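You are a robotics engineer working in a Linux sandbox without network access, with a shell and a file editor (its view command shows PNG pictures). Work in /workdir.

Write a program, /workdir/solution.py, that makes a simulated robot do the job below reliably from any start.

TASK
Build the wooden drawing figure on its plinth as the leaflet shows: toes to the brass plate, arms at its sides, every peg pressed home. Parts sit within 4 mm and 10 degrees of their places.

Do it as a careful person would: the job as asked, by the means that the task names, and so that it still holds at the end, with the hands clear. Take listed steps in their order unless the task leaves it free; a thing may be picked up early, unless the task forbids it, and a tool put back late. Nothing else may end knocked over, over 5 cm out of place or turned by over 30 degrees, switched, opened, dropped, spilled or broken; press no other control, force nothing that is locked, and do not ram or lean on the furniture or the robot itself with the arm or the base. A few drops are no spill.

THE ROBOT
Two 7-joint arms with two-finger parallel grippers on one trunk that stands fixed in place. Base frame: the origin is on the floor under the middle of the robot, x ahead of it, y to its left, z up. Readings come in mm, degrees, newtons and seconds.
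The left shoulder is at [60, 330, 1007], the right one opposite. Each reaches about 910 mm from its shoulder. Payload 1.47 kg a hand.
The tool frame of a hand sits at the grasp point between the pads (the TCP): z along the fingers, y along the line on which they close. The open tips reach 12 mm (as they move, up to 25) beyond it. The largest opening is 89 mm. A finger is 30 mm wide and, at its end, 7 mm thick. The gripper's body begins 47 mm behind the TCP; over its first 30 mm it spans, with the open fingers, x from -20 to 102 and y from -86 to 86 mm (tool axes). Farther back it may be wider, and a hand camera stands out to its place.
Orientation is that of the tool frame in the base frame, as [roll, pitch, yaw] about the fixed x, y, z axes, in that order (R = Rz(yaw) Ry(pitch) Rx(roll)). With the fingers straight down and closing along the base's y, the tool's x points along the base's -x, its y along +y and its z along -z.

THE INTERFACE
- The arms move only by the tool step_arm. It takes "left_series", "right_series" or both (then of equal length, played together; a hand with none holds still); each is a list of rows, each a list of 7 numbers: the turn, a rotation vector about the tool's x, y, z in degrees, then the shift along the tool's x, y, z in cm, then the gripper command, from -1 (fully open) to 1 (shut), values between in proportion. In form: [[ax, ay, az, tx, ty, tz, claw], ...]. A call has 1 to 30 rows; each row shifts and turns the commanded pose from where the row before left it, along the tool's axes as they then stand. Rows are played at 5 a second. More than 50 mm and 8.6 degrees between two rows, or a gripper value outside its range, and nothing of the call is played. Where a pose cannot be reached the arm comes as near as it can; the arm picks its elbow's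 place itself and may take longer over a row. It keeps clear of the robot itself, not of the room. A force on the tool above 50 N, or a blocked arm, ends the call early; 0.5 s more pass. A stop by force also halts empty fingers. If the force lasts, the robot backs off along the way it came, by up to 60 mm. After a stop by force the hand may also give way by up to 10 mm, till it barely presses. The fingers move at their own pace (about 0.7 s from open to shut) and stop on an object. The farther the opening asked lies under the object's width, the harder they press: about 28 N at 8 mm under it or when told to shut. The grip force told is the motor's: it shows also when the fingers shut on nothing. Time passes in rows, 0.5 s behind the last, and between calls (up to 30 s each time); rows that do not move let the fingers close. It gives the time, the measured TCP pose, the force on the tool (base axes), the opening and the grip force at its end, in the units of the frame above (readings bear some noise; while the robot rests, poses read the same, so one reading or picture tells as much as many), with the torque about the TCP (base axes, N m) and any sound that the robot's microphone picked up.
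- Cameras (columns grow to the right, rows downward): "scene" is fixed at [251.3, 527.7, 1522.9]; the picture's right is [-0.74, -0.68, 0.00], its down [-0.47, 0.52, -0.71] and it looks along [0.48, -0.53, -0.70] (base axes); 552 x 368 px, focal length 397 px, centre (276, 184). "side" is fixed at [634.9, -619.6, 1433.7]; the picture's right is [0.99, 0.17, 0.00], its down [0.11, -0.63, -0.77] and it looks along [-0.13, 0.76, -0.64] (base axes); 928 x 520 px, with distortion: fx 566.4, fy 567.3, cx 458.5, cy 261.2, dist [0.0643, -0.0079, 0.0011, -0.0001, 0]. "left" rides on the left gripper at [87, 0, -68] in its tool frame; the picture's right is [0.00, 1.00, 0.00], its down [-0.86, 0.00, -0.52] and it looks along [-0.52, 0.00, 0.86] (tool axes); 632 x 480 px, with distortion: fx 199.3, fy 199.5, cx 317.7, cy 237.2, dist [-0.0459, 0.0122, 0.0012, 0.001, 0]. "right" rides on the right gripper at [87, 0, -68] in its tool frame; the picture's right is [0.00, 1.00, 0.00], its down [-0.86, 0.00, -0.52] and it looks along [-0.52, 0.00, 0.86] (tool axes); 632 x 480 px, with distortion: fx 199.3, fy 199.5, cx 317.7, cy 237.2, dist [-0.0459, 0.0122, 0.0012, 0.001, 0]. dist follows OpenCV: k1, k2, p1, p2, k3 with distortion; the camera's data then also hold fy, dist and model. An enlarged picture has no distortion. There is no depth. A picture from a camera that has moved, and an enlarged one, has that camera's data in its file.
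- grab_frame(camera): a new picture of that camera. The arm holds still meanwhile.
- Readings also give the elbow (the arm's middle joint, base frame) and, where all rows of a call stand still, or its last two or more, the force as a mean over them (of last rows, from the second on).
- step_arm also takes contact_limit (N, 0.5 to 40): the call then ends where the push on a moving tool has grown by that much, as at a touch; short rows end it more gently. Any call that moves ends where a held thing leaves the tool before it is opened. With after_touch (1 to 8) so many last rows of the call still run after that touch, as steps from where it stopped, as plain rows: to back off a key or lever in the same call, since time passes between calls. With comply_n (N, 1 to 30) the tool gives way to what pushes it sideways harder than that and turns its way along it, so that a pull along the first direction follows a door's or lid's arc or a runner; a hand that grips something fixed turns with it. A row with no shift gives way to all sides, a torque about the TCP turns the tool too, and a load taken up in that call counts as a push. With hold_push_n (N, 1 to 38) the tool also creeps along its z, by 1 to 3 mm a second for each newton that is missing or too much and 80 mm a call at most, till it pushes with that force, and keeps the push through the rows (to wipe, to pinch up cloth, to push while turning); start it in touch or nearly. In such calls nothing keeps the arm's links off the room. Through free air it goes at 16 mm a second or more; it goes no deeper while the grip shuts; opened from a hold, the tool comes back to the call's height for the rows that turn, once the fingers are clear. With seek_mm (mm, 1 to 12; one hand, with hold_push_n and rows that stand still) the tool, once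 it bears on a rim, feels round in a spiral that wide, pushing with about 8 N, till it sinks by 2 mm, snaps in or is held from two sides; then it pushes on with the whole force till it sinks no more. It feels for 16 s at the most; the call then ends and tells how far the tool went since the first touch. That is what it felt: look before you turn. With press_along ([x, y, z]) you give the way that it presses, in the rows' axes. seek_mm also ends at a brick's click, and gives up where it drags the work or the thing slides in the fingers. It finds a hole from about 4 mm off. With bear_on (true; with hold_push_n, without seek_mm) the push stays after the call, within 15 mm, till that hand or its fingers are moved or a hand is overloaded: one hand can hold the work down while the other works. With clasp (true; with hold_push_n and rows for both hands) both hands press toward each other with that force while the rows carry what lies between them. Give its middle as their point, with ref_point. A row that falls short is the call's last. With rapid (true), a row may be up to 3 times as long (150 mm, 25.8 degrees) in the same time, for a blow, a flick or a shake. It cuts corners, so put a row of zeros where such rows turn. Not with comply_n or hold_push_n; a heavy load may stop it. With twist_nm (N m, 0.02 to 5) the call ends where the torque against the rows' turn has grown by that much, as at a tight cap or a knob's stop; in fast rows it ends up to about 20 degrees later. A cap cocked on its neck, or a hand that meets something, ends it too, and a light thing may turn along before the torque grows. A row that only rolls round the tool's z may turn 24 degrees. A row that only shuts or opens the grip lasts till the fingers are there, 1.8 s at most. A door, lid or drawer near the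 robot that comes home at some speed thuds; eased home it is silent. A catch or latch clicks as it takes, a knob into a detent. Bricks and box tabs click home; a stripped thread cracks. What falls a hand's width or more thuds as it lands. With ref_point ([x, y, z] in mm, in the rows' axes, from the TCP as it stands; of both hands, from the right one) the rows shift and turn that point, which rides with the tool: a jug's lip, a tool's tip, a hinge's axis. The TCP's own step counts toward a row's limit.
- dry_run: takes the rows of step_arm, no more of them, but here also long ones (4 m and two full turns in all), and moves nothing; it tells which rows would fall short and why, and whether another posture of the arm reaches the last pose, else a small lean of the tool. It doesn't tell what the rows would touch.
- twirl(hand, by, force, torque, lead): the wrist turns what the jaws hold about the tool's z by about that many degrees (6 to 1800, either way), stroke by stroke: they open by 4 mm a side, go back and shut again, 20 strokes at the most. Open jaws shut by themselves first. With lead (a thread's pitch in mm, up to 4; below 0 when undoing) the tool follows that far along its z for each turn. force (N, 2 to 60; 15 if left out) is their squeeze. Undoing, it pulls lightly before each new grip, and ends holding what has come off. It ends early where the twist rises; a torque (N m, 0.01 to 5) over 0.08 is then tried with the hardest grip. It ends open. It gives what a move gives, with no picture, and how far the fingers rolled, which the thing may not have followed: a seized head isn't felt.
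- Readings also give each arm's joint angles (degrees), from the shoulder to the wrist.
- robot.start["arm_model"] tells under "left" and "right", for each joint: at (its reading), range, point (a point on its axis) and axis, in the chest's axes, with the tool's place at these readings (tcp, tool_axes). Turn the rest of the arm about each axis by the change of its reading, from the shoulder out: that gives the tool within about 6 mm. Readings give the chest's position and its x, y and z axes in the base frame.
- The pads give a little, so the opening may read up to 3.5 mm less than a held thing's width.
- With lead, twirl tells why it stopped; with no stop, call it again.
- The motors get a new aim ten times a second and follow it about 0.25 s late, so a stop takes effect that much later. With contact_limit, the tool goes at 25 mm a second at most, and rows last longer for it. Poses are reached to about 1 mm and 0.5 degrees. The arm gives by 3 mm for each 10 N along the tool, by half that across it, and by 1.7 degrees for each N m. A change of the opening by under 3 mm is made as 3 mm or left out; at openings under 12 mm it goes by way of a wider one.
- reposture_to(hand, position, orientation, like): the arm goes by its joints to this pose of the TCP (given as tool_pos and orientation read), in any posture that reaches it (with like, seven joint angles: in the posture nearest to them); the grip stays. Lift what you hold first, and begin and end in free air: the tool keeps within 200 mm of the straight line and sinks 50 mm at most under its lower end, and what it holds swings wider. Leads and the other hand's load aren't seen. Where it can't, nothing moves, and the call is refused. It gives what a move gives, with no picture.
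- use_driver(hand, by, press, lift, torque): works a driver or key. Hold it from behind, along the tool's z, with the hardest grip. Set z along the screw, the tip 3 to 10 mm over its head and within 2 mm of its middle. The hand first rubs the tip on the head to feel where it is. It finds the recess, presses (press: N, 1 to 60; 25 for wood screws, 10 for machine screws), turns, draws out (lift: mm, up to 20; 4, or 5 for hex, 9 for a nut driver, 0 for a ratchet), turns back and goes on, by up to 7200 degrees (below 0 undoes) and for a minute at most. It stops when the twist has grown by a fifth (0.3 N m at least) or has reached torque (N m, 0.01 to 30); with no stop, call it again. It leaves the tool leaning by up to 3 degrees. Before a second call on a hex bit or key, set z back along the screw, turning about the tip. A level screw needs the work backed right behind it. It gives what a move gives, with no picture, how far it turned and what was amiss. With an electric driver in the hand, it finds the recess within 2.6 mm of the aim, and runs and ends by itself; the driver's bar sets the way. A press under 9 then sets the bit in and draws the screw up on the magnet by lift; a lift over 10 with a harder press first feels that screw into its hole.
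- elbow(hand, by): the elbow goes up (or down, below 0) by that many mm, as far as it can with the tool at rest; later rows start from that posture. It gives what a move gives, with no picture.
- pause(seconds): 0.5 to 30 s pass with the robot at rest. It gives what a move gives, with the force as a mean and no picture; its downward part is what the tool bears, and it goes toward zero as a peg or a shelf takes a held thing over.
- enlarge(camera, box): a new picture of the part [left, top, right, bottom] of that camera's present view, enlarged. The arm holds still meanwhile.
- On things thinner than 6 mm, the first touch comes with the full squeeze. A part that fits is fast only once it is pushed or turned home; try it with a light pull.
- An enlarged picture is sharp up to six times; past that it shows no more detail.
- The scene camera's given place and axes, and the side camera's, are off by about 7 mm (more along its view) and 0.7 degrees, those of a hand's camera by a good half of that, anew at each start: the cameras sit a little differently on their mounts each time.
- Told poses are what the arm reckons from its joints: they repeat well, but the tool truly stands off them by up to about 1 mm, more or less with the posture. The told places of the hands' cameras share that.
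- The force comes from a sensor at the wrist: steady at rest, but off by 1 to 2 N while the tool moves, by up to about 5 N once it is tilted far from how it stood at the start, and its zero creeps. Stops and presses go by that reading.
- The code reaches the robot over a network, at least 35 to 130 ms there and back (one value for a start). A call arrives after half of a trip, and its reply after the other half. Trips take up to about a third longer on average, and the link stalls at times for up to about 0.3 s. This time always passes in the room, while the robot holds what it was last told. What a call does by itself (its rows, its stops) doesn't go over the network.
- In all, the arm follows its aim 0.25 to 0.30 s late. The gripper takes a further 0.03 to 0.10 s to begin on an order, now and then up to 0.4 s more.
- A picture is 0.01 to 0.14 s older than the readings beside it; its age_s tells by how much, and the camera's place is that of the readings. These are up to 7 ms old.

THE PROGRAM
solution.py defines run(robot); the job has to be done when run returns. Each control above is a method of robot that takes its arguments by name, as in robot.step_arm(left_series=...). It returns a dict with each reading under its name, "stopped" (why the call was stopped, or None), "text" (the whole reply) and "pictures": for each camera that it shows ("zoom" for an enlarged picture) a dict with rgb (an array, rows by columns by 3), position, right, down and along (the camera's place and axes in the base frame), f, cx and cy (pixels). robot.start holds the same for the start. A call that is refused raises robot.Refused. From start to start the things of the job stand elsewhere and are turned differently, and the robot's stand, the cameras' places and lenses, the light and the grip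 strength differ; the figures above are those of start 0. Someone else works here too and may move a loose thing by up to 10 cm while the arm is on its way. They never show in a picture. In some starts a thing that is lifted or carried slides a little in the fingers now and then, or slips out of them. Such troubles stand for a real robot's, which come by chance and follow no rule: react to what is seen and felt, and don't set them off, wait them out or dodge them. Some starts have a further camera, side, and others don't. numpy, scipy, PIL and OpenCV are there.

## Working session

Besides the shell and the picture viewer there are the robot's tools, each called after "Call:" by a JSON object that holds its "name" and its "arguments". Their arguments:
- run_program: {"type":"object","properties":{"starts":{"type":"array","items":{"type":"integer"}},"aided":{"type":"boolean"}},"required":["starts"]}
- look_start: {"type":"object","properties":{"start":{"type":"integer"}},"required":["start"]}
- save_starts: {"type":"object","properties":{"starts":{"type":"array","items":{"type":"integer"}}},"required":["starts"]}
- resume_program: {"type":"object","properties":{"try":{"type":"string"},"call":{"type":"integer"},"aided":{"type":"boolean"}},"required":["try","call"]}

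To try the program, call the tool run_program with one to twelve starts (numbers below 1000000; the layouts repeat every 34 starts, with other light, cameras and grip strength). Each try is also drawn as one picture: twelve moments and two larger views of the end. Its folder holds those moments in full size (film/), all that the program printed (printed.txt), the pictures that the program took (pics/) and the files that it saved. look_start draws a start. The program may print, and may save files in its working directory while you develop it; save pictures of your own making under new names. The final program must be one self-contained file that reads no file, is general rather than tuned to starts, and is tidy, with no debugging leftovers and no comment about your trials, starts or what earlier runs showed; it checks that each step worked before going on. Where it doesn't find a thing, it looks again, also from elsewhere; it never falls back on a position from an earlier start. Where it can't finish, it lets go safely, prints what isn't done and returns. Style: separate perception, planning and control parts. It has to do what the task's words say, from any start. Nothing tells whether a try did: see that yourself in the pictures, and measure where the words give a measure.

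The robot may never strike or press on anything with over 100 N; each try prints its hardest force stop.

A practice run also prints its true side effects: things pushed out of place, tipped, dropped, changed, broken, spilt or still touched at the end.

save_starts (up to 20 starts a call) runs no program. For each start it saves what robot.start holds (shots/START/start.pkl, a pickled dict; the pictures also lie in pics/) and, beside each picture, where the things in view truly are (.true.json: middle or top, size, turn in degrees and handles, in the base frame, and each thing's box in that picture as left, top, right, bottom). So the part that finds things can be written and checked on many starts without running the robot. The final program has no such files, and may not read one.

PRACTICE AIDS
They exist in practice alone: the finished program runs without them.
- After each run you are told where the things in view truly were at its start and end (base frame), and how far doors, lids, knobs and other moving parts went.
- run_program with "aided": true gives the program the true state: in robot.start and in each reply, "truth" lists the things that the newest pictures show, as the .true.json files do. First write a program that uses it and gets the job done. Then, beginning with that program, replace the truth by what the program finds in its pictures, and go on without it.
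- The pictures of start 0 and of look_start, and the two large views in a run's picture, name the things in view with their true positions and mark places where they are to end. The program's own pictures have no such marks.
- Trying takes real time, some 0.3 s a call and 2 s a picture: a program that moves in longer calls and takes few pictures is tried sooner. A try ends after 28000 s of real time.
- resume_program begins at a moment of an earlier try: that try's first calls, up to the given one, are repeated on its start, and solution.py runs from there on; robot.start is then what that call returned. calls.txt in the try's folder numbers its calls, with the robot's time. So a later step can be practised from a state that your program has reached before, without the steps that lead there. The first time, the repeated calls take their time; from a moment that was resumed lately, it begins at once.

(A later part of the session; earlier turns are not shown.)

```bash
cd /workdir && cat src/90_job.py
```

```text
class Job:
    """Builds the figure step by step, checking each move, and tries anew after a setback."""

    TRIES = 12  # for each step
    SEARCHES = 5  # for a part that is not found
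    SEEN = 0.4  # the agreement from which a part counts as being where it is expected
    ASKEW = 6.0  # the angle from which a part is turned straight
    SEARCH = [0 * Z, 0 * Z] + [1.8 * bearing(angle) for angle in (0, 180, 60, 240, 120, 300)]  # aims around a hole

    def __init__(self, robot):
        self.rig = Rig(robot)
        self.hands = self.rig.hands
        self.scene = self.overview = None  # what is known, and the latest survey
        self.pressed = {"plinth"}  # the places whose pegs are home
        self.doubts = []  # parts that may have moved a little
        self.suspects = []  # parts that may stand where none was seen
        self.lost = True  # whether the whole table has to be looked over
        self.surveys = self.misses = 0
        self.failed_grips = []

    def run(self):
        for shape in dict.fromkeys(step.shape for step in STEPS):
            if not self.build([step for step in STEPS if step.shape is shape]):
                break
        self.finish()

    def build(self, steps):
        """Does the steps of one kind of part, and tells whether all of them are done."""
        self.failed_grips, self.misses = [], 0
        for _ in range(self.TRIES * len(steps)):
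            try:
                self.update(steps)
                self.advance(max((step for step in steps if step.name not in self.pressed), key=self._urgency))
            except Setback as setback:
                print(f"{steps[0].shape.name}: {setback}")
                self.recover()
            if self.pressed.issuperset(step.name for step in steps):
                return True
            if self.misses == self.SEARCHES:
                break
        return False

    def _urgency(self, step):
        """Of two like steps, one that is begun comes first, then the one farther from the robot."""
        return step.name in self.scene.figure, self.scene.target(step)[0, 3]

    def advance(self, step):
        if step.name not in self.scene.figure:
            hand = next((hand for hand in self.hands.values() if hand.shape is step.shape), None) or self.fetch(step)
            if hand is None:
                return
            self.insert(*self.ready_to_place(hand, step), step)
        self.check(step)
        if step.name in self.pressed:
            return
        if abs(self.scene.askew(step, self.scene.figure[step.name])) > self.ASKEW:
            self.straighten(step)
        else:
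            self.press_from_above(step)

    def fetch(self, step):
        """Gives the hand that has picked up a part for a step; None where the part was only laid into the open."""
        if all(part.shape is not step.shape for part in self.scene.loose) and not self.search(step.shape):
            self.misses += 1
            raise Setback("it was not found")
        parts = [part for part in self.scene.loose if part.shape is step.shape]
        part, stance, only_move = Planner(self.scene, step).pick(parts, self.failed_grips)
        if part is None:
            self.lost = True
            raise Setback("there is no way to take it")
        hand = self.pick_up(part, stance, only_move)
        if not only_move:
            return hand
        if in_the_open(self.rig.relief, part.middle):
            return self.lay_down(hand, [self.rig.random.choice((-45, 0, 45))])  # so that it comes to rest in another way
        return self.lay_down(hand)

    # ---- looking

    def _map(self, extra=()):
        self.rig.relief = Relief([*self.scene.things(), *self.suspects, *extra])

    def update(self, steps):
        """Brings the scene up to date as far as is needed."""
        while self.doubts and not self.lost:
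            part = self.doubts.pop()
            self.lost = not self.inspect(part, [part.shape])
        if not self.lost:
            at_hand = [part.shape for part in self.scene.loose] + [hand.shape for hand in self.hands.values()]
            self.lost = steps[0].shape not in at_hand and any(step.name not in self.scene.figure for step in steps)
        if self.lost:
            self.survey()
        self._map()

    def survey(self):
        """Looks over the whole table and then closely at each part that seems to lie about."""
        rig, before = self.rig, self.scene
        rig.relief = Relief(UNSEEN + (before.things() if before else []))
        views, fingers = [], []
        for side in SIDES:
            views += rig.tour(side, min(25 * self.surveys, 60))
            if before is None:
                fingers.append(rig.fingers(side))
                fit_mount(*fingers[-1])
        self.surveys += 1
        survey = Survey(views)
        scene = survey.fixtures(fingers)
        if scene is None:
            raise Setback("the plinth or a board was not found")
        scene.held = [hand.shape for hand in self.hands.values()]
        unconfirmed = survey.known_parts(scene, before, self.pressed)
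        survey.refine(scene, fingers)
        guesses = unconfirmed + self.doubts + survey.strays(scene, min(5 + 5 * self.surveys, 30))
        self.scene, self.overview, self.doubts, self.lost = scene, survey, [], False
        self._map()
        for guess in guesses:
            if scene.missing() and not covered(guess.middle, scene.things()):
                self.inspect(guess, scene.missing())
        self.suspects = scene.suspects()

    def search(self, shape):
        """Looks closely at the patches that stand out from the table, whatever they looked like from afar."""
        known = self.scene.things()
        points = self.overview.places(shape, self.overview.cues(known), known, 2 + 2 * self.surveys)
        return any(self.inspect(Thing(shape, pose(None, point - shape.middle)), [shape]) for point in points[:16])

    def inspect(self, guess, shapes):
        """Looks from two sides at a place where a part may lie, and enters the part that is there in the scene."""
        rig, known, point, views = self.rig, self.scene.things(), guess.middle, []
        probes = point + 9 * np.array([X, -X, Y, -Y, Z])
        span = 50 + 2.2 * max(shape.radius for shape in shapes)
        for side in SIDES if point[1] > 0 else SIDES[::-1]:
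            rig.park(other(side))
            while len(views) < 2 and rig.observe(side, probes, known, (40, 55, 70), [view.eye for view in views]):
                views.append(rig.picture(side, point, span))
            if len(views) == 2:
                break
        score, part = max((match_near(shape, point, views, known, True, [guess.pose] * (shape is guess.shape))
                           for shape in set(shapes)), key=lambda pair: pair[0])
        if score < 0.6 or any(overlap(part, thing) > 3 for thing in known):
            return False
        self.scene.loose.append(part)
        self._map()
        return True

    def measure_hold(self, hand, views):
        """Finds how the part really sits in the fingers."""
        part = hand.part
        if hand.opening < 3:
            raise Setback("it slipped out of the fingers")
        score = fit_held(part, hand.tool, views, self.scene.things())
        if not (hand.holds(hand.hold.width) if score is None else score > self.SEEN):
            raise Setback("it does not show in the fingers")
        hand.hold.tool = inverse(part.pose) @ hand.tool

    def _own_view(self, hand):
        part = hand.part
        centre = part.middle if hand.shape is not ARM else place(part.pose, (12, 0, -20))
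        return self.rig.picture(hand.side, centre, min(2 * hand.shape.radius, 80) + 35)

    # ---- handling

    def _approach(self, part, stance):
        """Brings the open hand over a part and looks at it. Gives the tool pose for taking it; None if it is not there."""
        rig, hand, expected = self.rig, self.hands[stance.side], part.pose
        rig.withdraw(hand.side)
        hand.grip(stance.opening)
        rig.come_over(hand.side, stance.tool, 40)
        hand.rest()
        score = recheck(part, [rig.picture(hand.side, part.middle, 2 * part.shape.radius + 35)], self.scene.things())
        distance, angle = unlike(part.shape, part.pose, expected)
        if score > self.SEEN and distance < 5 and angle < 10:
            return corrected(stance.tool, part.pose @ inverse(expected))
        return None

    @staticmethod
    def _close_on(hand, tool):
        hand.move(shifted(tool, (hand.aim[2, 3] - tool[2, 3]) * Z))
        if hand.creep(tool, 5):
            if hand.tool[2, 3] > tool[2, 3] + 2:
                raise Setback("the fingers met something on their way down")
            hand.glide(shifted(hand.aim, 1.5 * Z))
        hand.grip(0)

    def pick_up(self, part, stance, rough):
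        rig, hand = self.rig, self.hands[stance.side]
        self.failed_grips.append(stance.grip)  # till it has served
        tool = self._approach(part, stance)
        self.scene.loose.remove(part)
        self.doubts.append(part)
        if tool is None:
            self.failed_grips.pop()
            raise Setback("it is not where it was seen")
        self._close_on(hand, tool)
        if not (hand.holds(stance.grip.width) or rough and hand.opening > 0.5 * stance.grip.width):
            hand.grip(stance.opening)
            raise Setback("the fingers did not take it as planned")
        hand.shape, hand.hold = part.shape, Grip(stance.grip.tool, stance.grip.width)
        self.doubts.remove(part)
        self._map()
        if hand.glide(shifted(hand.aim, (PEG + 4) * Z), 4, contact_limit=12):
            raise Setback("it did not come up freely")
        if part.shape is ARM:
            hand.move(shifted(tool, doorstep(ARM, part.pose)))
        rig.withdraw(hand.side)
        if hand.opening < 3:
            raise Setback("it slipped out of the fingers")
        if rough:
            self.failed_grips.pop()
        return hand

    def lay_down(self, hand, tilts=range(-45, 46, 5)):
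        """Lays the held part on a free spot of the table, where it is looked at anew."""
        tool = laying(self.scene, hand.side, hand.hold, hand.shape, hand.tool[:3, 3], tilts)
        if tool is None:
            raise Setback("there is no free spot for it")
        self.rig.come_over(hand.side, tool)
        if hand.creep(tool):
            hand.glide(shifted(hand.aim, 1.0 * Z))
        self.doubts.append(hand.part)
        self.let_go(hand, 10)
        self.rig.withdraw(hand.side)

    @staticmethod
    def let_go(hand, gap):
        hand.grip(max(hand.opening, hand.hold.width) + gap)
        hand.shape = hand.hold = None

    def ready_to_place(self, hand, step):
        """Passes the part to the other hand where that is needed. Gives the hand that is to place it, and its stance."""
        planner = Planner(self.scene, step)
        self.measure_hold(hand, [self._own_view(hand)])
        for _ in range(4):
            stance = planner.placing(hand.side, hand.hold)
            if stance is not None:
                return hand, stance
            meeting = planner.handover(hand.side, hand.hold, False, 2.2) or planner.handover(hand.side, hand.hold, True, 1)
            if meeting is None:
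                break
            hand = self.hand_over(hand, meeting)
        raise Setback("it can't be placed from this grip")

    def hand_over(self, giver, meeting):
        """Gives the hand that holds the part afterwards: still the giver, if the part has slid too far for the plan."""
        rig, taker, grip = self.rig, self.hands[other(giver.side)], meeting.grip

        def grasp(back):
            return giver.part.pose @ grip.tool @ pose(None, -back * Z)

        rig.withdraw(taker.side)
        taker.grip(grip.width + Handover.GAP)
        rig.travel(giver.side, meeting.joints[giver.side])
        rig.travel(taker.side, taker.linkage.follow(meeting.joints[taker.side], grasp(Handover.RUN_UP)), make_way=False)
        start = taker.aim
        try:
            for back in (55, 22):
                taker.move(grasp(back))
                span = min(2 * giver.shape.radius, 80) + 35
                self.measure_hold(giver, [rig.picture(taker.side, grasp(-15)[:3, 3], span), self._own_view(giver)])
                if Handover.gaps(giver.hold, Handover.extents(grip, -1)[None])[0] < 0.5:
                    return giver
            if taker.creep(grasp(0)) and apart(taker.tool, grasp(0))[0] > 1.5:
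                raise Setback("the hands met before the part was reached")
            taker.grip(0)
            if not taker.holds(grip.width):
                raise Setback("the second hand did not take it")
            taker.shape, taker.hold = giver.shape, Grip(grip.tool, grip.width)
            self.let_go(giver, Handover.GAP - 3)
            giver.move(giver.aim @ pose(None, -Handover.RUN_UP * Z))
        finally:
            if taker.shape is None:
                taker.grip(grip.width + Handover.GAP)
                taker.glide(start)
        self.measure_hold(taker, [self._own_view(taker)])
        return taker

    # ---- building

    def _seated_tool(self, hand, step):
        """The tool pose that puts the held part into its place."""
        held = hand.part.pose
        frames = likenesses(step.shape, self.scene.target(step), held)
        return min(frames, key=lambda frame: apart(frame, held)[1]) @ hand.hold.tool

    def _sight(self, hand, step, sides):
        """Measures the held part and its place in the same pictures. Tells whether the part showed well.

        Beside the hand's own camera, the other one looks from where it is watching and from so many new sides."""
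        rig, scene, part, watcher = self.rig, self.scene, hand.part, other(hand.side)
        hole, figure = scene.target(step)[:3, 3], list(scene.figure.values())
        probes = np.vstack([hole + 7 * np.array([X, -X, Y, -Y]) + Z, place(part.pose, np.outer((-7, -3, 2, 8), Z))])
        centre, span = (hole + part.pose[:3, 3]) / 2 + 5 * Z, 80 + 25 * (step.shape.radius > 25)
        views = [rig.picture(hand.side, centre, span)]
        if rig.sees(watcher, centre):
            views.append(rig.picture(watcher, centre, span))
        for _ in range(sides):
            if rig.observe(watcher, probes, scene.things(), (12, 25, 40), [view.eye for view in views]):
                views.append(rig.picture(watcher, centre, span))
        for view in views[1:]:
            align(view, figure, scene.things() + [part])
        seen = (fit_held(part, hand.tool, views, scene.things(), figure[-2:]) or 0) > self.SEEN
        fit_figure(scene, views, [part])
        if min(agreement(scene.figure[name], views, scene.things() + [part], 0.6) for name in step.bearers) < 0.3:
            self.lost = True
            raise Setback("the figure is not where it was seen")
        if seen:
            hand.hold.tool = inverse(part.pose) @ hand.tool
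        return seen

    def _hover(self, hand, step, sides):
        """Lines the held part up over its hole. Gives the tool pose at which the part is home."""
        for _ in range(4):
            seen, sides = self._sight(hand, step, sides), 1
            seated = self._seated_tool(hand, step)
            if seen and np.linalg.norm((seated - hand.tool)[:2, 3]) < 4 and apart(seated, hand.tool)[1] < 4:
                return seated
            if hand.creep(shifted(seated, (PEG + 12) * Z), 6):
                raise Setback("it met something over its place")
        raise Setback("it can't be lined up with its hole")

    def _lower(self, hand, step, seated):
        """Lowers the peg, feeling for the way, and presses on it. Tells whether the tool came down far enough.

        A foot may turn in the fingers and an arm held beside its peg may cant, so these are only set in lightly."""
        link, peg = self.rig.link, self.scene.target(step)[:3, 3]
        if hand.creep(shifted(seated, (PEG + 3.5) * Z), 6):
            return False
        hand.rest(2)
        unloaded, snaps = hand.force, link.snaps
        if hand.creep(shifted(seated, 2.5 * Z), 4, 2) and link.snaps == snaps:
            hand.press(peg, unloaded, 6.5 if step.shape.swings else 12, seated[2, 3] + 4)
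        if hand.opening < 3:
            raise Setback("it slipped out of the fingers")
        if hand.tool[2, 3] > seated[2, 3] + 5:
            return False
        over_peg = np.linalg.norm((place(hand.tool, 18 * Z) - peg)[:2]) < 14
        if link.snaps == snaps and (step.shape not in (FOOT, ARM) or step.shape is ARM and over_peg):
            hand.press(peg, unloaded, 22, seated[2, 3] - 2)
        return True

    def _enter(self, hand, step, seated):
        """Tries to set the peg into its hole, and tells whether it went in: by its snap, else by the look of it."""
        snaps, target = self.rig.link.snaps, self.scene.target(step)
        came_down = self._lower(hand, step, seated)
        if self.rig.link.snaps > snaps:
            self.pressed.add(step.name)
            return True
        if not came_down:
            return False
        hand.hold.tool = inverse(shifted(hand.part.pose, max((target - hand.part.pose)[2, 3], 0) * Z)) @ hand.tool
        return not self._sight(hand, step, 0) or (hand.part.pose - self.scene.target(step))[2, 3] < 4.5

    def insert(self, hand, stance, step):
        """Sets the held part's peg into its hole, presses on it and lets go."""
        rig, scene = self.rig, self.scene
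        hover = shifted(stance.tool, doorstep(step.shape, stance.frame))
        rig.come_over(hand.side, hover)
        if hand.creep(hover, 6, 5):
            self.lost = True
            raise Setback("it met something over the figure")
        for attempt, offset in enumerate(self.SEARCH):
            if attempt < 2 or attempt % 3 == 2:
                seated = self._hover(hand, step, 1 if rig.sees(other(hand.side), scene.target(step)[:3, 3]) else 2)
            if self._enter(hand, step, shifted(seated, offset)):
                break
            hand.move(shifted(hand.aim, 12 * Z))
        else:
            raise Setback("its peg did not find the hole")
        scene.figure[step.name] = scene.expected(step)
        self.let_go(hand, stance.opening - stance.grip.width)
        self._map()
        rig.withdraw(hand.side)

    def _view_seated(self, part):
        """Measures a part in its place against the rest of the figure, and gives its agreement."""
        rig, joint, things = self.rig, place(part.pose, 10 * Z), self.scene.things([part]) + [part]
        for side in SIDES:
            if not any(rig.sees(camera, joint) for camera in SIDES):
                rig.observe(side, joint + 15 * np.array([X, -X, Y, -Y]), things, (12, 25, 40))
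        views = [rig.picture(side, joint, 100) for side in SIDES if rig.sees(side, joint)]
        rest = [thing for thing in self.scene.figure.values() if thing is not part]
        for view in views:
            align(view, rest, things)
        return fit_seated(part, views, things, rest)

    def check(self, step):
        """Looks whether the part of a step stands in its place, and gives how high it stands over it."""
        part = self.scene.figure[step.name]
        if self._view_seated(part) < 0.3 and step.name not in self.pressed:
            del self.scene.figure[step.name]
            self.lost = True
            raise Setback("it does not stand in its place")
        return (part.pose - self.scene.target(step))[2, 3]

    def straighten(self, step):
        """Takes hold of a part that stands askew and is not yet pressed home, and turns it on its peg."""
        part = self.scene.figure[step.name]
        stance = twisting(self.scene, part)
        tool = None if stance is None else self._approach(part, stance)
        if tool is None:
            raise Setback("it stands askew and can't be taken")
        hand, peg, angle = self.hands[stance.side], part.pose[:3, 3], self.scene.askew(step, part)
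        self._close_on(hand, tool)
        hand.glide(swung(hand.aim, peg, angle), 2, contact_limit=8)
        hand.grip(stance.opening)
        part.pose = swung(part.pose, peg, angle)
        self._map()
        self.rig.withdraw(hand.side)

    def press_from_above(self, step):
        """Presses a part home with the shut fingertips. One that does not snap has to bear the full force and sit flush."""
        rig, scene, part = self.rig, self.scene, self.scene.figure[step.name]
        top, stance = top_of(step.shape), poking(scene, part)
        if stance is None:
            raise Setback("its top can't be reached")
        hand = self.hands[stance.side]
        rig.withdraw(hand.side)
        hand.grip(0)
        rig.come_over(hand.side, stance.tool)
        hand.rest()
        fit_figure(scene, [rig.picture(hand.side, place(part.pose, top - 15 * Z), 110)])
        tool = shifted(stance.tool, place(part.pose, top) - place(stance.frame, top))
        hand.move(shifted(tool, 8 * Z))
        hand.rest(2)
        unloaded, snaps = hand.force, rig.link.snaps
        hand.creep(shifted(tool, -1 * Z), 4, 2)
        borne = hand.press(place(part.pose, top), unloaded, 30, tool[2, 3] - 6) > 27
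        rig.withdraw(hand.side)
        if rig.link.snaps == snaps and (not borne or self.check(step) > 2.5):
            raise Setback("it did not go home")
        self.pressed.add(step.name)

    # ---- ending

    def recover(self, giving_up=False):
        """Gets the hands into free air and empty; a part is kept while it is not known where there is room for it."""
        for hand in self.hands.values():
            try:
                if hand.shape is not None and hand.opening < 3:
                    hand.shape = hand.hold = None
                    self.lost = True
                if self.scene is not None:
                    self._map(self.doubts)
                self.rig.withdraw(hand.side)
                if hand.shape is not None and (giving_up or not self.lost):
                    self.lay_down(hand)
            except Setback as setback:
                print(f"while recovering: {setback}")

    def finish(self):
        self.recover(giving_up=True)
        for side in SIDES:
            try:
                self.rig.park(side)
            except Setback as setback:
                print(f"while parking: {setback}")
        faults = [f"{step.name}: {fault}" for step in STEPS for fault in filter(None, [self._fault(step)])]
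        print(f"Not done. {'; '.join(faults)}." if faults else "The figure is built.")

    def _fault(self, step):
        if step.name not in self.pressed:
            return "not pressed into its place"
        return "stands askew" if abs(self.scene.askew(step, self.scene.figure[step.name])) > 10 else None


def run(robot):
    Job(robot).run()
```

```bash
cd /workdir && cat src/80_hand.py src/85_rig.py
```

```text
# ======================================================================================================================
# CONTROL
# ======================================================================================================================

class Setback(Exception):
    """A step did not go as planned; the job looks again and tries anew."""


class Refusal(Setback):
    """The robot refused a call, and nothing moved."""


class Link:
    """The calls to the robot, with the newest readings and a count of the snaps heard."""

    def __init__(self, robot):
        self.robot = robot
        self.readings = dict(robot.start)
        self.snaps = 0

    def call(self, name, **arguments):
        try:
            reply = getattr(self.robot, name)(**arguments)
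        except self.robot.Refused as refused:
            raise Refusal(f"{name} was refused: {refused}") from refused
        self.readings.update(reply)
        self.snaps += sum(line.count("snap") for line in reply["text"].splitlines() if line.startswith("heard"))
        return reply


class Hand:
    """One arm with its gripper. Rows are relative, so the pose last commanded is kept here."""

    STAGE = np.array([20, 18, 22, 20, 28, 20, 35])  # the most that each joint turns in one call

    def __init__(self, link, side):
        self.link, self.side, self.linkage = link, side, LINKAGES[side]
        self.aim = self.tool
        self.claw = 1 - 2 * min(self.opening / FULL_OPENING, 1)
        self.shape = None  # of the part in the fingers
        self.hold = None  # how it is held

    def _reading(self, name):
        return np.array(self.link.readings[f"{self.side}_{name}"], float)

    @property
    def tool(self):
        roll, pitch, yaw = self._reading("orientation")
        return pose(turn(Z, yaw) @ turn(Y, pitch) @ turn(X, roll), self._reading("tool_pos"))

    @property
    def eye(self):
        return place(self.tool, EYE)

    @property
    def joints(self):
        return self._reading("joint angles")

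    @property
    def opening(self):
        return float(self._reading("opening"))

    @property
    def force(self):
        return self._reading("ft_force")

    @property
    def part(self):
        """The part in the fingers, where it is now."""
        return Thing(self.shape, self.tool @ inverse(self.hold.tool))

    def holds(self, width):
        return width - 5 < self.opening < width + 2.5

    def _play(self, rows, **options):
        """Plays rows, and tells whether all of them were played in full."""
        for first in range(0, len(rows), 30):
            series = [[float(value) for value in (*row, self.claw)] for row in rows[first:first + 30]]
            reply = self.link.call("step_arm", **{f"{self.side}_series": series}, **options)
            if reply["stopped"] or "out of reach" in reply["text"]:
                return False
        return True

    def rest(self, rows=1):
        self._play([np.zeros(6)] * rows)

    def grip(self, opening):
        self.claw = float(np.clip(1 - 2 * opening / FULL_OPENING, -1, 1))
        self.rest()

    def _rows(self, target, step):
        start = self.aim
        spin, shift = to_rotvec(start[:3, :3].T @ target[:3, :3]), target[:3, 3] - start[:3, 3]
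        count = int(max(np.linalg.norm(shift) / step, np.degrees(np.linalg.norm(spin)) / 4)) + 1
        return [np.r_[np.degrees(spin), (start[:3, :3] @ from_rotvec(spin * n / count)).T @ shift / 10] / count
                for n in range(count)] + [np.zeros(6)]

    def glide(self, target, step=25.0, **options):
        """Moves the aim on a straight line, by at most so many mm a row. Gives the reason if the arm was stopped.

        Where a row falls short, the move is taken up again from where the tool stands."""
        for _ in range(3):
            if self._play(self._rows(target, step), **options):
                self.aim = target
                return None
            stopped = self.link.readings["stopped"]
            self.rest(2)
            self.aim = self.tool
            if stopped:
                return stopped
        if apart(self.tool, target)[0] > 6:
            raise Setback(f"the {self.side} hand can't reach so far")
        return None

    def move(self, target, step=25.0, **options):
        """Goes straight to a pose through free air, and checks that it got there."""
        stopped = self.glide(target, step, **options)
        distance, angle = apart(self.tool, target)
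        if stopped or distance > 6 or angle > 2.5:
            self.aim = self.tool
            raise Setback(f"the {self.side} hand was held up: {stopped or 'out of reach'}")

    def creep(self, target, limit=4.0, step=4.0):
        """Goes slowly toward a pose, allowing for the way the arm stands off its aim, and stops at a touch."""
        way = target[:3, 3] - self.tool[:3, 3]
        for goal in [shifted(target, -30 * unit(way))] * bool(np.linalg.norm(way) > 60) + [target]:
            offset = np.clip(self.aim[:3, 3] - self.tool[:3, 3], -3, 3)
            stopped = self.glide(shifted(goal, offset), step, contact_limit=limit)
            if stopped:
                return stopped
        return None

    def press(self, at, unloaded, limit, deepest):
        """Pushes straight down on a point, harder and harder till a snap is heard. Gives the force that it came to.

        The arm gives under the load, so its aim is set ahead by that much and the tool stays over the point."""
        path, snaps, lever = self.tool, self.link.snaps, at - self.tool[:3, 3]
        for _ in range(24):
            force = self.force - unloaded
            if self.link.snaps > snaps or force[2] > limit or self.tool[2, 3] < deepest:
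                break
            touching = force[2] > 1.2
            path[:3, 3] = np.r_[path[:2, 3] + 0.15 * force[:2] * touching, self.tool[2, 3] - 1.6 * (not touching)]
            shift, spin = self.linkage.give(self.joints, (force[2] + 3) * touching * Z, self.tool[:3, 3] + lever)
            if self.glide(pose(from_rotvec(-spin) @ path[:3, :3], path[:3, 3] - shift)):
                break
        path[2, 3] = self.tool[2, 3]
        self.glide(path, 4)
        return force[2]

    def swing(self, joints):
        """Goes to a posture on a straight line in joint space, and tells whether the arm kept to that line.

        The stages are short, so that the robot has no cause to choose another way."""
        start = self.joints
        count = int(np.abs((joints - start) / self.STAGE).max()) + 1
        for stage in np.linspace(start, joints, count + 1)[1:]:
            try:
                self._reposture(stage)
            except Refusal:
                self.move(self.linkage.tool(stage))
            if np.linalg.norm(self.linkage.balls(self.joints) - self.linkage.balls(stage), axis=1).max() > 30:
                return False
        return True

    def _reposture(self, joints):
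        target = self.linkage.tool(joints)
        r = target[:3, :3]
        pitch = np.arctan2(-r[2, 0], np.hypot(r[0, 0], r[1, 0]))
        angles = np.degrees([np.arctan2(r[2, 1], r[2, 2]), pitch, np.arctan2(r[1, 0], r[0, 0])])
        stopped = self.link.call("reposture_to", hand=self.side, position=target[:3, 3].tolist(),
                                 orientation=angles.tolist(), like=joints.tolist())["stopped"]
        self.aim = target
        if stopped or apart(self.tool, target)[0] > 7:
            self.rest(2)
            self.aim = self.tool
            raise Setback(f"the {self.side} arm was held up: {stopped or 'it fell short'}")


class Rig:
    """Both arms with their cameras: travels through free air and takes pictures."""

    # For the left camera, and mirrored for the right one: the eye, what it looks at, and which way is up.
    TOUR = np.array([((400, 70, 1060), (630, 200, 750), Z), ((670, 60, 1085), (620, 70, 750), -Y),
                     ((640, 320, 1085), (615, 260, 750), X), ((430, 420, 1060), (620, 170, 750), Z)])
    MIRRORS = {"left": np.array([1, 1, 1]), "right": np.array([1, -1, 1])}

    def __init__(self, robot):
        self.link = Link(robot)
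        self.hands = {side: Hand(self.link, side) for side in SIDES}
        self.mounts = {side: Mount() for side in SIDES}
        self.lenses = {side: {key: robot.start["pictures"][side][key] for key in ("f", "cx", "cy")} for side in SIDES}
        self.relief = Relief(UNSEEN)
        self.random = np.random.default_rng(0)

    def space(self, side, alone=False):
        hand, partner = self.hands[side], self.hands[other(side)]
        load = place(inverse(hand.hold.tool), hand.shape.skin[::12]) if hand.shape else None
        return Space(side, self.relief, None if alone else partner.joints, hand.opening, load)

    def withdraw(self, side):
        """Lifts a hand into free air: straight up, or as steeply as the arm's reach allows."""
        hand = self.hands[side]
        for _ in range(3):
            rise = self.space(side).rise_needed(hand.aim)
            if rise < 1:
                break
            inward = unit((hand.linkage.shoulder - hand.aim[:3, 3]) * (1, 1, 0))
            targets = [shifted(hand.aim, rise * (Z + slant * inward)) for slant in (0, 0.2, 0.5, 1, 2)]
            hand.move(next((target for target in targets if hand.linkage.follow(hand.joints, target) is not None), targets[0]))

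    def park(self, side):
        """Takes an arm out of the way. Where the other one bars its path, that one goes first."""
        if not (self._retire(side) or self._retire(other(side)) and self._retire(side)):
            raise Setback(f"the {side} arm found no free way")

    def _retire(self, side):
        parked = pose(DOWN @ turn(Y, 20), self.MIRRORS[side] * (350, 380, 1100))
        if apart(self.hands[side].tool, parked)[0] < 10:
            return True
        self.withdraw(side)
        joints, _ = self.space(side, alone=True).posture(parked)
        return joints is not None and self._go(side, joints)

    def travel(self, side, joints, make_way=True, beyond=()):
        """Goes through free air to a posture. The other arm makes way, also for the postures that are to follow."""
        if joints is None:
            raise Setback(f"the {side} arm has no posture for its next place")
        hand = self.hands[side]
        self.withdraw(side)
        way = np.vstack([np.linspace(hand.joints, joints, 30)[1:], *beyond])
        if make_way and not self.space(side).arm_clear(way).all():
            self.park(other(side))
        if not self._go(side, joints):
            raise Setback(f"the {side} arm found no free way")

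    def _go(self, side, joints):
        """Follows a free way to a posture, and plans anew where the arm strays from it. Tells whether it got there."""
        hand = self.hands[side]
        for _ in range(4):
            route = self.space(side).route(hand.joints, joints, self.random)
            if route is None or all(hand.swing(posture) for posture in route):
                return route is not None
        return False

    def come_over(self, side, tool, least=0.0):
        """Brings a hand into free air straight over a pose, in a posture from which it can go down to it."""
        hand, space = self.hands[side], self.space(side, alone=True)
        rise = max(space.rise_needed(tool), least)
        joints, _ = space.posture(tool, hand.joints, rise)
        if joints is None:
            joints, _ = space.posture(tool, None, rise)
        below = None if joints is None else hand.linkage.follow(joints, tool)
        self.travel(side, joints, beyond=[] if below is None else [below])

    def observe(self, side, probes, covers, elevations, other_eyes=()):
        """Takes a camera to where it sees some points well. Tells whether there is such a place."""
        hand, partner, space = self.hands[side], self.hands[other(side)], self.space(side)
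        space.gap += 10
        covers = covers + [Thing(Gripper.at(partner.opening), partner.tool)]
        self.withdraw(side)
        for joints in itertools.islice(viewpoints(space, hand.joints, probes, covers, elevations, other_eyes), 6):
            if self._go(side, joints):
                hand.rest()
                return True
        return False

    def sees(self, side, point):
        """Whether a point is near a camera and well within its picture."""
        right, down, along = EYE_AXES @ (place(inverse(self.hands[side].tool), point) - EYE)
        return along < 400 and abs(right) < 0.8 * along and abs(down) < 0.9 * along

    def picture(self, side, centre, span):
        """An enlarged picture that is so many mm high around a point."""
        lens = self.lenses[side]
        right, down, along = EYE_AXES @ (place(inverse(self.hands[side].tool), centre) - EYE)
        pixel = np.array([lens["cx"], lens["cy"]]) + lens["f"] * np.array([right, down]) / along
        return self._enlarged(side, pixel, 480 * along / (lens["f"] * span))

    def _enlarged(self, side, pixel, zoom):
        size = np.array([632, 480])
        half = size / 2 / np.clip(zoom, 1.2, 6)
        pixel = np.clip(pixel, half, size - half)
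        reply = self.link.call("enlarge", camera=side, box=np.r_[pixel - half, pixel + half].tolist())
        grippers = [Thing(Gripper.at(hand.opening), hand.tool) for hand in self.hands.values()]
        return View(reply["pictures"]["zoom"], self.mounts[side], grippers)

    def fingers(self, side):
        """A hand's fingers and a view of them, which shows how the camera sits, though hardly how far off."""
        hand = self.hands[side]
        hand.grip(40)
        view = self._enlarged(side, (self.lenses[side]["cx"], 300), 3)
        plates = Thing(finger_plates(hand.opening), hand.tool)
        return Tie(plates, hand.tool, (0.3, 0.3, 3, 0.1, 0.1, 0.1), axes=turn_onto(Z, 20 * Z - EYE)), view

    def tour(self, side, spread):
        """A camera's views of the table, from places that stray from the usual ones by about a spread."""
        self.park(other(side))
        views, hand, space = [], self.hands[side], self.space(side)
        for eye, target, up in self.TOUR * self.MIRRORS[side]:
            eye = eye + spread * self.random.uniform(-1, 1, 3)
            for drawn in (0, 0.15, 0.3, 0.45):
                tool = camera_pose(eye + drawn * (space.linkage.shoulder - eye) * (1, 1, 0), target, up)
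                tool = camera_pose(place(tool, EYE) + 1.3 * space.rise_needed(tool) * Z, target, up)
                joints = None if space.rise_needed(tool) else space.posture(tool, hand.joints)[0]
                if joints is not None:
                    self.travel(side, joints)
                    hand.rest()
                    views.append(self._enlarged(side, (self.lenses[side]["cx"], 172), 1.9))
                    break
        return views
```

```bash
cd /workdir && cat src/46_scene.py
```

```text
NUDGES = 4 * np.array([0 * X, X, -X, Y, -Y])  # shifts from which a fit is begun anew


def tie_of(thing):
    """What is known of a thing's pose from the way in which it stands."""
    if thing.shape in BASES or thing.shape is LEAFLET:
        return Tie(thing, seat(*thing.pose[:2, 3], TABLE, heading(thing.pose)), (30, 30, 0.2, 0.05, 0.05, 20))
    if thing.base is None:
        return Tie(thing, thing.pose.copy(), (3, 3, 3, 6, 6, 6))
    play = 0.4 + 0.003 * thing.seat[2, 3] if thing.shape.pegs else 3
    swing = 10 if thing.shape.swings or thing.shape.symmetry and thing.base.shape is not PLINTH else 0.5
    return Tie(thing, thing.seat, (play, play, 0.6, 1.2, 1.2, swing), thing.base)


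def settle(things, views, others=(), reaches=(3, 2, 1.5, 1, 0.8, 0.8), **freedoms):
    return Adjustment(things, views, others, [tie_of(thing) for thing in things], **freedoms).run(reaches)


def recheck(part, views, others):
    """Refits a loose part close to where it was seen before, and gives its agreement."""
    tilt, covers, trials = 3 if part.base is None else 1, [thing for thing in others if thing is not part], []
    for shift in NUDGES:
        trial = Thing(part.shape, shifted(part.pose, shift))
        tie = Tie(trial, trial.pose, (2.5, 2.5, 0.6, tilt, tilt, 6), axes=part.pose[:3, :3].T)
        Adjustment([trial], views, covers, [tie]).run((4, 3, 2, 1.5, 1, 0.8))
        trials.append((agreement(trial, views, covers, 0.6), trial.pose))
        if trials[0][0] > 0.65:
            break
    score, part.pose = max(trials, key=lambda trial: trial[0] + 0.05 * (trial is trials[0]))
    return score


def fit_held(part, tool, views, others, landmarks=()):
    """Refits a part in the fingers, where it may have slid, and gives its agreement in the view that shows it worst.

    That is None where all the views show too little of it. The first view sets the frame.
    One view alone hardly tells how far off the part is, so that stays as expected."""
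    sight, corrections = unit(part.middle - place(tool, EYE)), [view.correction for view in views]
    axes = np.stack([np.cross(tool[:3, 1], sight), tool[:3, 1], sight], 1)

    def fit(frame, slide, reaches):
        for view, correction in zip(views, corrections):
            view.correction = correction
        trial = Thing(part.shape, frame)
        play = slide * np.array([1, 0.3, 1 if len(views) > 1 else 0.15, 1, 2, 1])
        tie = Tie(trial, frame.copy(), play, axes=frame[:3, :3].T @ axes)
        Adjustment([trial], views, others, [tie], views[1:], landmarks).run(reaches, 100)
        score = np.mean([agreement(trial, [view], others, 0.8) for view in views])
        return score, trial.pose, [view.correction for view in views]

    found = [fit(part.pose, 2, (4, 3, 2, 1.5, 1, 0.8))]
    if found[0][0] < 0.65 and any(len(trace) > 20 for trace in traces([part], views, others)):
        pinch = tool @ pose(None, 16 * Z)
        shifts = [0 * Z, -6 * Z] + [6 * Z, 6 * sight, -6 * sight] * (len(views) > 1)
        for angle, shift in [(angle, 0 * Z) for angle in (-14, 14, -28, 28)] + [(0, shift) for shift in shifts]:
            moved = shifted(pinch @ pose(turn(Y, angle)) @ inverse(pinch) @ part.pose, shift)
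            found.append(fit(moved, 5, (6, 5, 4, 3, 2, 1.5, 1, 0.8, 0.8)))
    best = max(found, key=lambda trial: trial[0] + 0.07 * (trial is found[0]))
    if len(views) > 1 and (part.shape is ARM or part.shape is FOOT and best[0] < 0.65):
        found = [best] + [fit(rolled(part.shape, best[1], angle), 2, (4, 3, 2, 1.5, 1, 0.8)) for angle in (-10, 10, -20, 20)]
        best = max(found, key=lambda trial: trial[0] + 0.02 * (trial is found[0]))
    _, part.pose, corrections = best
    for view, correction in zip(views, corrections):
        view.correction = correction
    return min((trace.matches(0.8).mean() for trace in traces([part], views, others) if len(trace) > 20), default=None)


def fit_figure(scene, views, carried=()):
    """Refits the figure, and parts that are carried over it, to close views. The first view sets the frame."""
    plinth, parts = scene.plinth, list(scene.figure.values())[1:]
    ties = [Tie(plinth, plinth.pose.copy(), (1.5, 1.5, 0.4, 0.05, 0.05, 1))] + [tie_of(part) for part in parts]
    ties += [Tie(part, part.pose.copy(), (1, 1, 1, 1.5, 1.5, 1.5)) for part in carried]
    Adjustment([plinth, *parts, *carried], views, scene.things(), ties, views[1:]).run((4, 3, 2.5, 2, 1.5, 1.2, 1, 0.8, 0.8))


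def fit_seated(part, views, others, landmarks):
    """Refits a part of the figure, which may have swung round on its peg, and gives its agreement."""
    covers, trials = [thing for thing in others if thing is not part], []
    for swing in (0, -14, 14, -28, 28) if part.shape.swings else (0,):
        spin, copies = seat(0, 0, 0, swing), [copy.copy(view) for view in views]
        trial = Thing(part.shape, part.pose @ spin, part.base, part.seat @ spin)
        settle([trial], copies, covers, loose_views=copies, landmarks=landmarks)
        trials.append((agreement(trial, copies, covers, 0.6), trial.pose))
    score, part.pose = max(trials, key=lambda trial: trial[0] + 0.04 * (trial is trials[0]))
    return score


def fit_mount(tie, view):
    """Fits a camera's mount to a view of the hand's own fingers."""
    trials = []
    for shift in itertools.product(np.linspace(-5, 5, 5), repeat=2):
        tie.thing.pose, view.mount.correction = tie.expected, pose(None, (*shift, 0))
        Adjustment([], [], fingers=[(tie, view)]).run((1.5, 1.5, 1.5, 1, 0.8))
        trials.append((agreement(tie.thing, [view], [], 0.3), tie.thing.pose, view.mount.correction))
    _, tie.thing.pose, view.mount.correction = max(trials, key=lambda trial: trial[0])


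def align(view, landmarks, others):
    """Fits a view to things whose places are known."""
    Adjustment([], [view], others, loose_views=[view], landmarks=landmarks).run((5, 4, 3, 2.5, 2, 1.5))


def overlap(a, b):
    """How deeply two things reach into each other; negative for a gap."""
    if np.linalg.norm(a.middle - b.middle) > a.shape.radius + b.shape.radius + 20:
        return -np.inf
    points = place(inverse(b.pose) @ a.pose, np.vstack([a.shape.skin[::3], a.shape.middle]))
    return max(hull.depth(points).max() for hull in b.shape.hulls)


class Scene:
    """All that is known to be on the table."""

    def __init__(self, plinth, boards, leaflet):
        self.plinth, self.boards, self.leaflet = plinth, boards, leaflet
        self.figure = {"plinth": plinth}  # the places of the figure that are filled
        self.loose = []
        self.held = []  # the kinds of the parts that are in the hands

    def things(self, without=()):
        everything = [*self.figure.values(), *self.boards, *self.loose, self.leaflet]
        return [thing for thing in everything if thing is not None and thing not in without]

    def front(self):
        """The x from which on there is surely table: where the boards begin."""
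        return float(np.mean([board.middle[0] for board in self.boards])) - 85

    def target(self, step):
        """Where the part of a step belongs: upright, facing as the plinth does, over the holes of its bearers."""
        bearers = [self.figure[name] for name in step.bearers]
        frames = [bearer.pose if bearer is self.plinth else bearer.pose @ inverse(bearer.seat) for bearer in bearers]
        return pose((self.plinth.pose @ step.seat)[:3, :3], np.mean([place(frame, step.seat[:3, 3]) for frame in frames], 0))

    def expected(self, step):
        """The part of a step as it should stand."""
        return Thing(step.shape, self.target(step), self.plinth, step.seat)

    def askew(self, step, part):
        """The angle by which a part in the place of a step has to be turned about its peg."""
        angles = [heading(self.target(step) @ inverse(frame)) for frame in likenesses(step.shape, part.pose, part.pose)]
        return min(angles, key=abs) if step.shape.swings else 0.0

    def missing(self):
        """The kinds of the parts that are neither built in nor seen, the largest first."""
        shapes = [step.shape for step in STEPS]
        for shape in [thing.shape for thing in self.things()] + self.held:
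            if shape in shapes:
                shapes.remove(shape)
        return sorted(shapes, key=lambda shape: -shape.radius)

    def packing(self):
        """The seats in which the parts come: the kind of part, its board and its pose there."""
        return [(shape, board, where) for shape, base, where in PACKING for board in self.boards if board.shape is base]

    def suspects(self):
        """The missing parts as they would stand on the boards, where they may have been overlooked."""
        return [Thing(shape, board.pose @ where) for shape, board, where in self.packing() if shape in self.missing()]


class Survey:
    """Reads a scene from pictures of the whole table."""

    ROUGH = (14, 10, 8, 6, 4, 3, 2, 2, 1.5)
    GREY, BROWN, PAPER = (-0.25, -0.49, -0.1), (-0.5, -0.02, -0.18), (0.2, -0.33, -0.09)  # tones, against the table's
    ON_BOARD, LIKELY, FOUND, SURE = 0.3, 0.33, 0.42, 0.66  # agreements

    def __init__(self, views):
        self.views, self.ground = views, Ground(views)
        self.tones = self.ground.tones(TABLE + BOARD_TOP)

    @staticmethod
    def _like(tones, tone):
        return np.float32(np.exp(-0.5 * np.sum(((tones - tone) / (0.25, 0.15, 0.07)) ** 2, axis=-1)))

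    def _best(self, shape, frames, others=(), reaches=ROUGH):
        """The best fitting of several guesses, with its agreement."""
        things = [Thing(shape, frame) for frame in frames]
        for thing in things:
            settle([thing], self.views, others, reaches)
        return max(((agreement(thing, self.views, others, 1.0), thing) for thing in things), key=lambda pair: pair[0])

    def _polished(self, shape, frame, others=()):
        """The best fit around a pose, which may have caught a wrong one of several parallel edges."""
        return self._best(shape, [frame @ pose(None, nudge) for nudge in NUDGES], others, (3, 2.5, 2, 1.5, 1, 1))

    def fixtures(self, fingers):
        """The plinth, the boards and the leaflet. With views of the fingers, the cameras' mounts are refined too."""
        grey, brown = self._like(self.tones, self.GREY), self._like(self.tones, self.BROWN)
        slabs = [Thing(LEG_BOARD, frame) for frame in self.ground.rectangles(grey, 85, 85, range(0, 90, 3), 2)]
        settle(slabs, self.views, reaches=self.ROUGH, fingers=fingers)
        quarters = [[slab.pose @ seat(0, 0, 0, angle) for angle in range(0, 360, 90)] for slab in slabs]
        racks = np.array([[self._rack_agreement(frame) for frame in frames] for frames in quarters])
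        which, quarter = np.unravel_index(np.argmax(racks), racks.shape)
        scores, boards = zip(self._polished(LEG_BOARD, max(quarters[1 - which], key=self._filling)),
                             self._polished(TRUNK_BOARD, quarters[which][quarter]))
        guesses = map(self._toward_plate, self.ground.rectangles(brown, 60, 50, range(0, 180, 4), 2))
        _, plinth = self._best(PLINTH, guesses, boards)
        score, plinth = self._polished(PLINTH, plinth.pose, boards)
        if min(*scores, score) < 0.35 or racks.max() < 0.25:
            return None
        scene = Scene(plinth, boards, self._best(LEAFLET, [self._paper_frame()], boards)[1])
        self.refine(scene, fingers)
        return scene

    def refine(self, scene, fingers):
        """Fits all that is known, and the views, to each other."""
        settle(scene.things([scene.leaflet]), self.views, loose_views=self.views, fingers=fingers)

    def _paper_frame(self):
        """The pose of the leaflet in which paper shows just within the borders of its face, and none just beyond them."""
        foot, top = LEAFLET.pieces[0].rings[:, 0]
        sides = [(foot + share * (top - foot)) * (sign, 1, 1) for share in np.linspace(0.05, 0.6, 6) for sign in (1, -1)]
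        borders = np.array(sides + [foot * (share, 1, 1) for share in np.linspace(-0.9, 0.9, 12)])
        inward = 8 * np.array([-np.sign(point[0]) * X for point in sides] + [unit(top - foot)] * 12)
        probes = np.concatenate([borders + inward, borders - inward * (1, 1, 0)])
        places = np.moveaxis(np.mgrid[700:980:6, -400:401:8, TABLE:TABLE + 1], 0, -1).reshape(-1, 3)
        papers = [cv2.GaussianBlur(self._like(view.colours - tone, self.PAPER), (0, 0), 2)
                  for view, tone in zip(self.views, self.ground.table_tones)]
        options = []
        for angle in range(-111, -68, 3):
            points, scores = places[:, None] + probes @ turn(Z, angle).T, 0
            for view, paper in zip(self.views, papers):
                within, beyond = np.split(sample(paper, view.project(points)), 2, axis=1)
                scores += ((within - beyond) * view.shows(points[:, len(borders):])).sum(1)
            options.append((scores.max(), seat(*places[np.argmax(scores)], angle)))
        return max(options, key=lambda option: option[0])[1]

    def _rack_agreement(self, frame):
        """How well the rack of a trunk board shows near a pose."""
        rack, arms = Thing(ARM_RACK, frame), [Thing(shape, frame @ where) for shape, _, where in PACKING if shape is ARM]
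        Adjustment([rack], self.views, arms, [Tie(rack, frame, (3, 3, 0.3, 0.1, 0.1, 1.5))]).run((4, 3, 2, 1.5), 80)
        return agreement(rack, self.views, arms, 0.8)

    def _filling(self, frame):
        """How well the holes of a leg board and the parts that should stand in them show."""
        parts = [Thing(shape, frame @ where) for shape, base, where in PACKING if base is LEG_BOARD]
        return (agreement(Thing(LEG_BOARD, frame), self.views, [], 1.2)
                + 0.1 * sum(agreement(part, self.views, [], 1.5) for part in parts))

    def _toward_plate(self, frame):
        """Of the plinth's two ways round, that with the light brass plate at its front."""
        def brassiness(candidate):
            plate = place(candidate, [(x, y, 0) for x in range(-18, 19, 3) for y in (-45, -42, -39)])
            tones = sample(self.tones, (plate[None, :, 1::-1] - Ground.CORNER[::-1]) / Ground.CELL)[0]
            return np.mean(tones @ [1, 0.5, 1])

        return max((frame, frame @ pose(turn(Z, 180))), key=brassiness)

    def seated(self, shape, base, where, known):
        """The part in a seat, if the pictures show it there."""
        views = best_views(place(base.pose @ where, shape.middle), self.views, [], 6)
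        least = self.ON_BOARD if where[2, 3] == BOARD_TOP else self.FOUND  # a plain board has few edges to mistake
        for swing in (0, -25, 25, -50, 50) if shape.swings else (0,):
            part = Thing(shape, base.pose @ where @ seat(0, 0, 0, swing), base, where @ seat(0, 0, 0, swing))
            settle([part], views, known, (3, 2, 1.5, 1.5, 1, 1))
            distance, angle = apart(part.pose, base.pose @ part.seat)
            score = agreement(part, views, known, 0.8)
            if score > least and distance < 6 and lean(part.pose) < 6:
                part.seat = inverse(base.pose) @ seat(*place(base.pose, where[:3, 3]), heading(part.pose))
                return part
        return None

    def known_parts(self, scene, before, pressed):
        """Enters the parts that stand in the figure or on the boards, and those that still lie where they did before.

        Gives the parts that lay about before and do not show there now."""
        for step in STEPS:
            if step.name in pressed:
                scene.figure[step.name] = Thing(step.shape, scene.plinth.pose @ step.seat, scene.plinth, step.seat)
            elif before is not None and pressed.issuperset(step.bearers):
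                part = self.seated(step.shape, scene.plinth, step.seat, scene.things())
                scene.figure.update({step.name: part} if part else {})
        lying = [part for part in before.loose if part.base is None] if before else []
        scene.loose += [part for part in lying
                        if recheck(Thing(part.shape, part.pose), self.views, scene.things()) > self.FOUND]
        for shape, board, where in scene.packing():
            if shape in scene.missing():
                scene.loose += filter(None, [self.seated(shape, board, where, scene.things())])
        return [part for part in lying if part not in scene.loose]

    def cues(self, known):
        return self.ground.lightness(known), self.ground.edginess(known)

    def places(self, shape, cues, known, depth):
        """Where a shape may lie: so many patches that are light, and half as many that are rich in edges."""
        light, edgy = ([blob for blob in self.ground.blobs(layers, factor * shape.girth, border) if not covered(blob, known)]
                       for layers, factor, border in zip(cues, (1, 1.7), (10, 40)))
        return light[:depth] + [blob for blob in edgy[:depth // 2]
                                if all(np.linalg.norm((blob - taken)[:2]) > 8 for taken in light[:depth])]

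    def strays(self, scene, depth):
        """Guesses at the parts that lie about, the best first."""
        known, wanted, guesses = scene.things(), scene.missing(), []
        cues = self.cues(known)
        for shape in dict.fromkeys(wanted):
            for blob in self.places(shape, cues, known, depth):
                score, part = match_near(shape, blob, self.views, known) if shape in wanted else (0, None)
                if score > self.LIKELY and all(overlap(part, thing) < 4 for thing in known):
                    guesses.append((score, part))
                    if score > self.SURE:
                        known.append(part)
                        wanted.remove(shape)
        distinct = []
        for _, part in sorted(guesses, key=lambda guess: -guess[0]):
            if all(overlap(part, taken) < 4 for taken in distinct):
                distinct.append(part)
        return distinct


def covered(point, things):
    return any(hull.depth(place(inverse(thing.pose), point)) > 0 for thing in things for hull in thing.shape.hulls)
```

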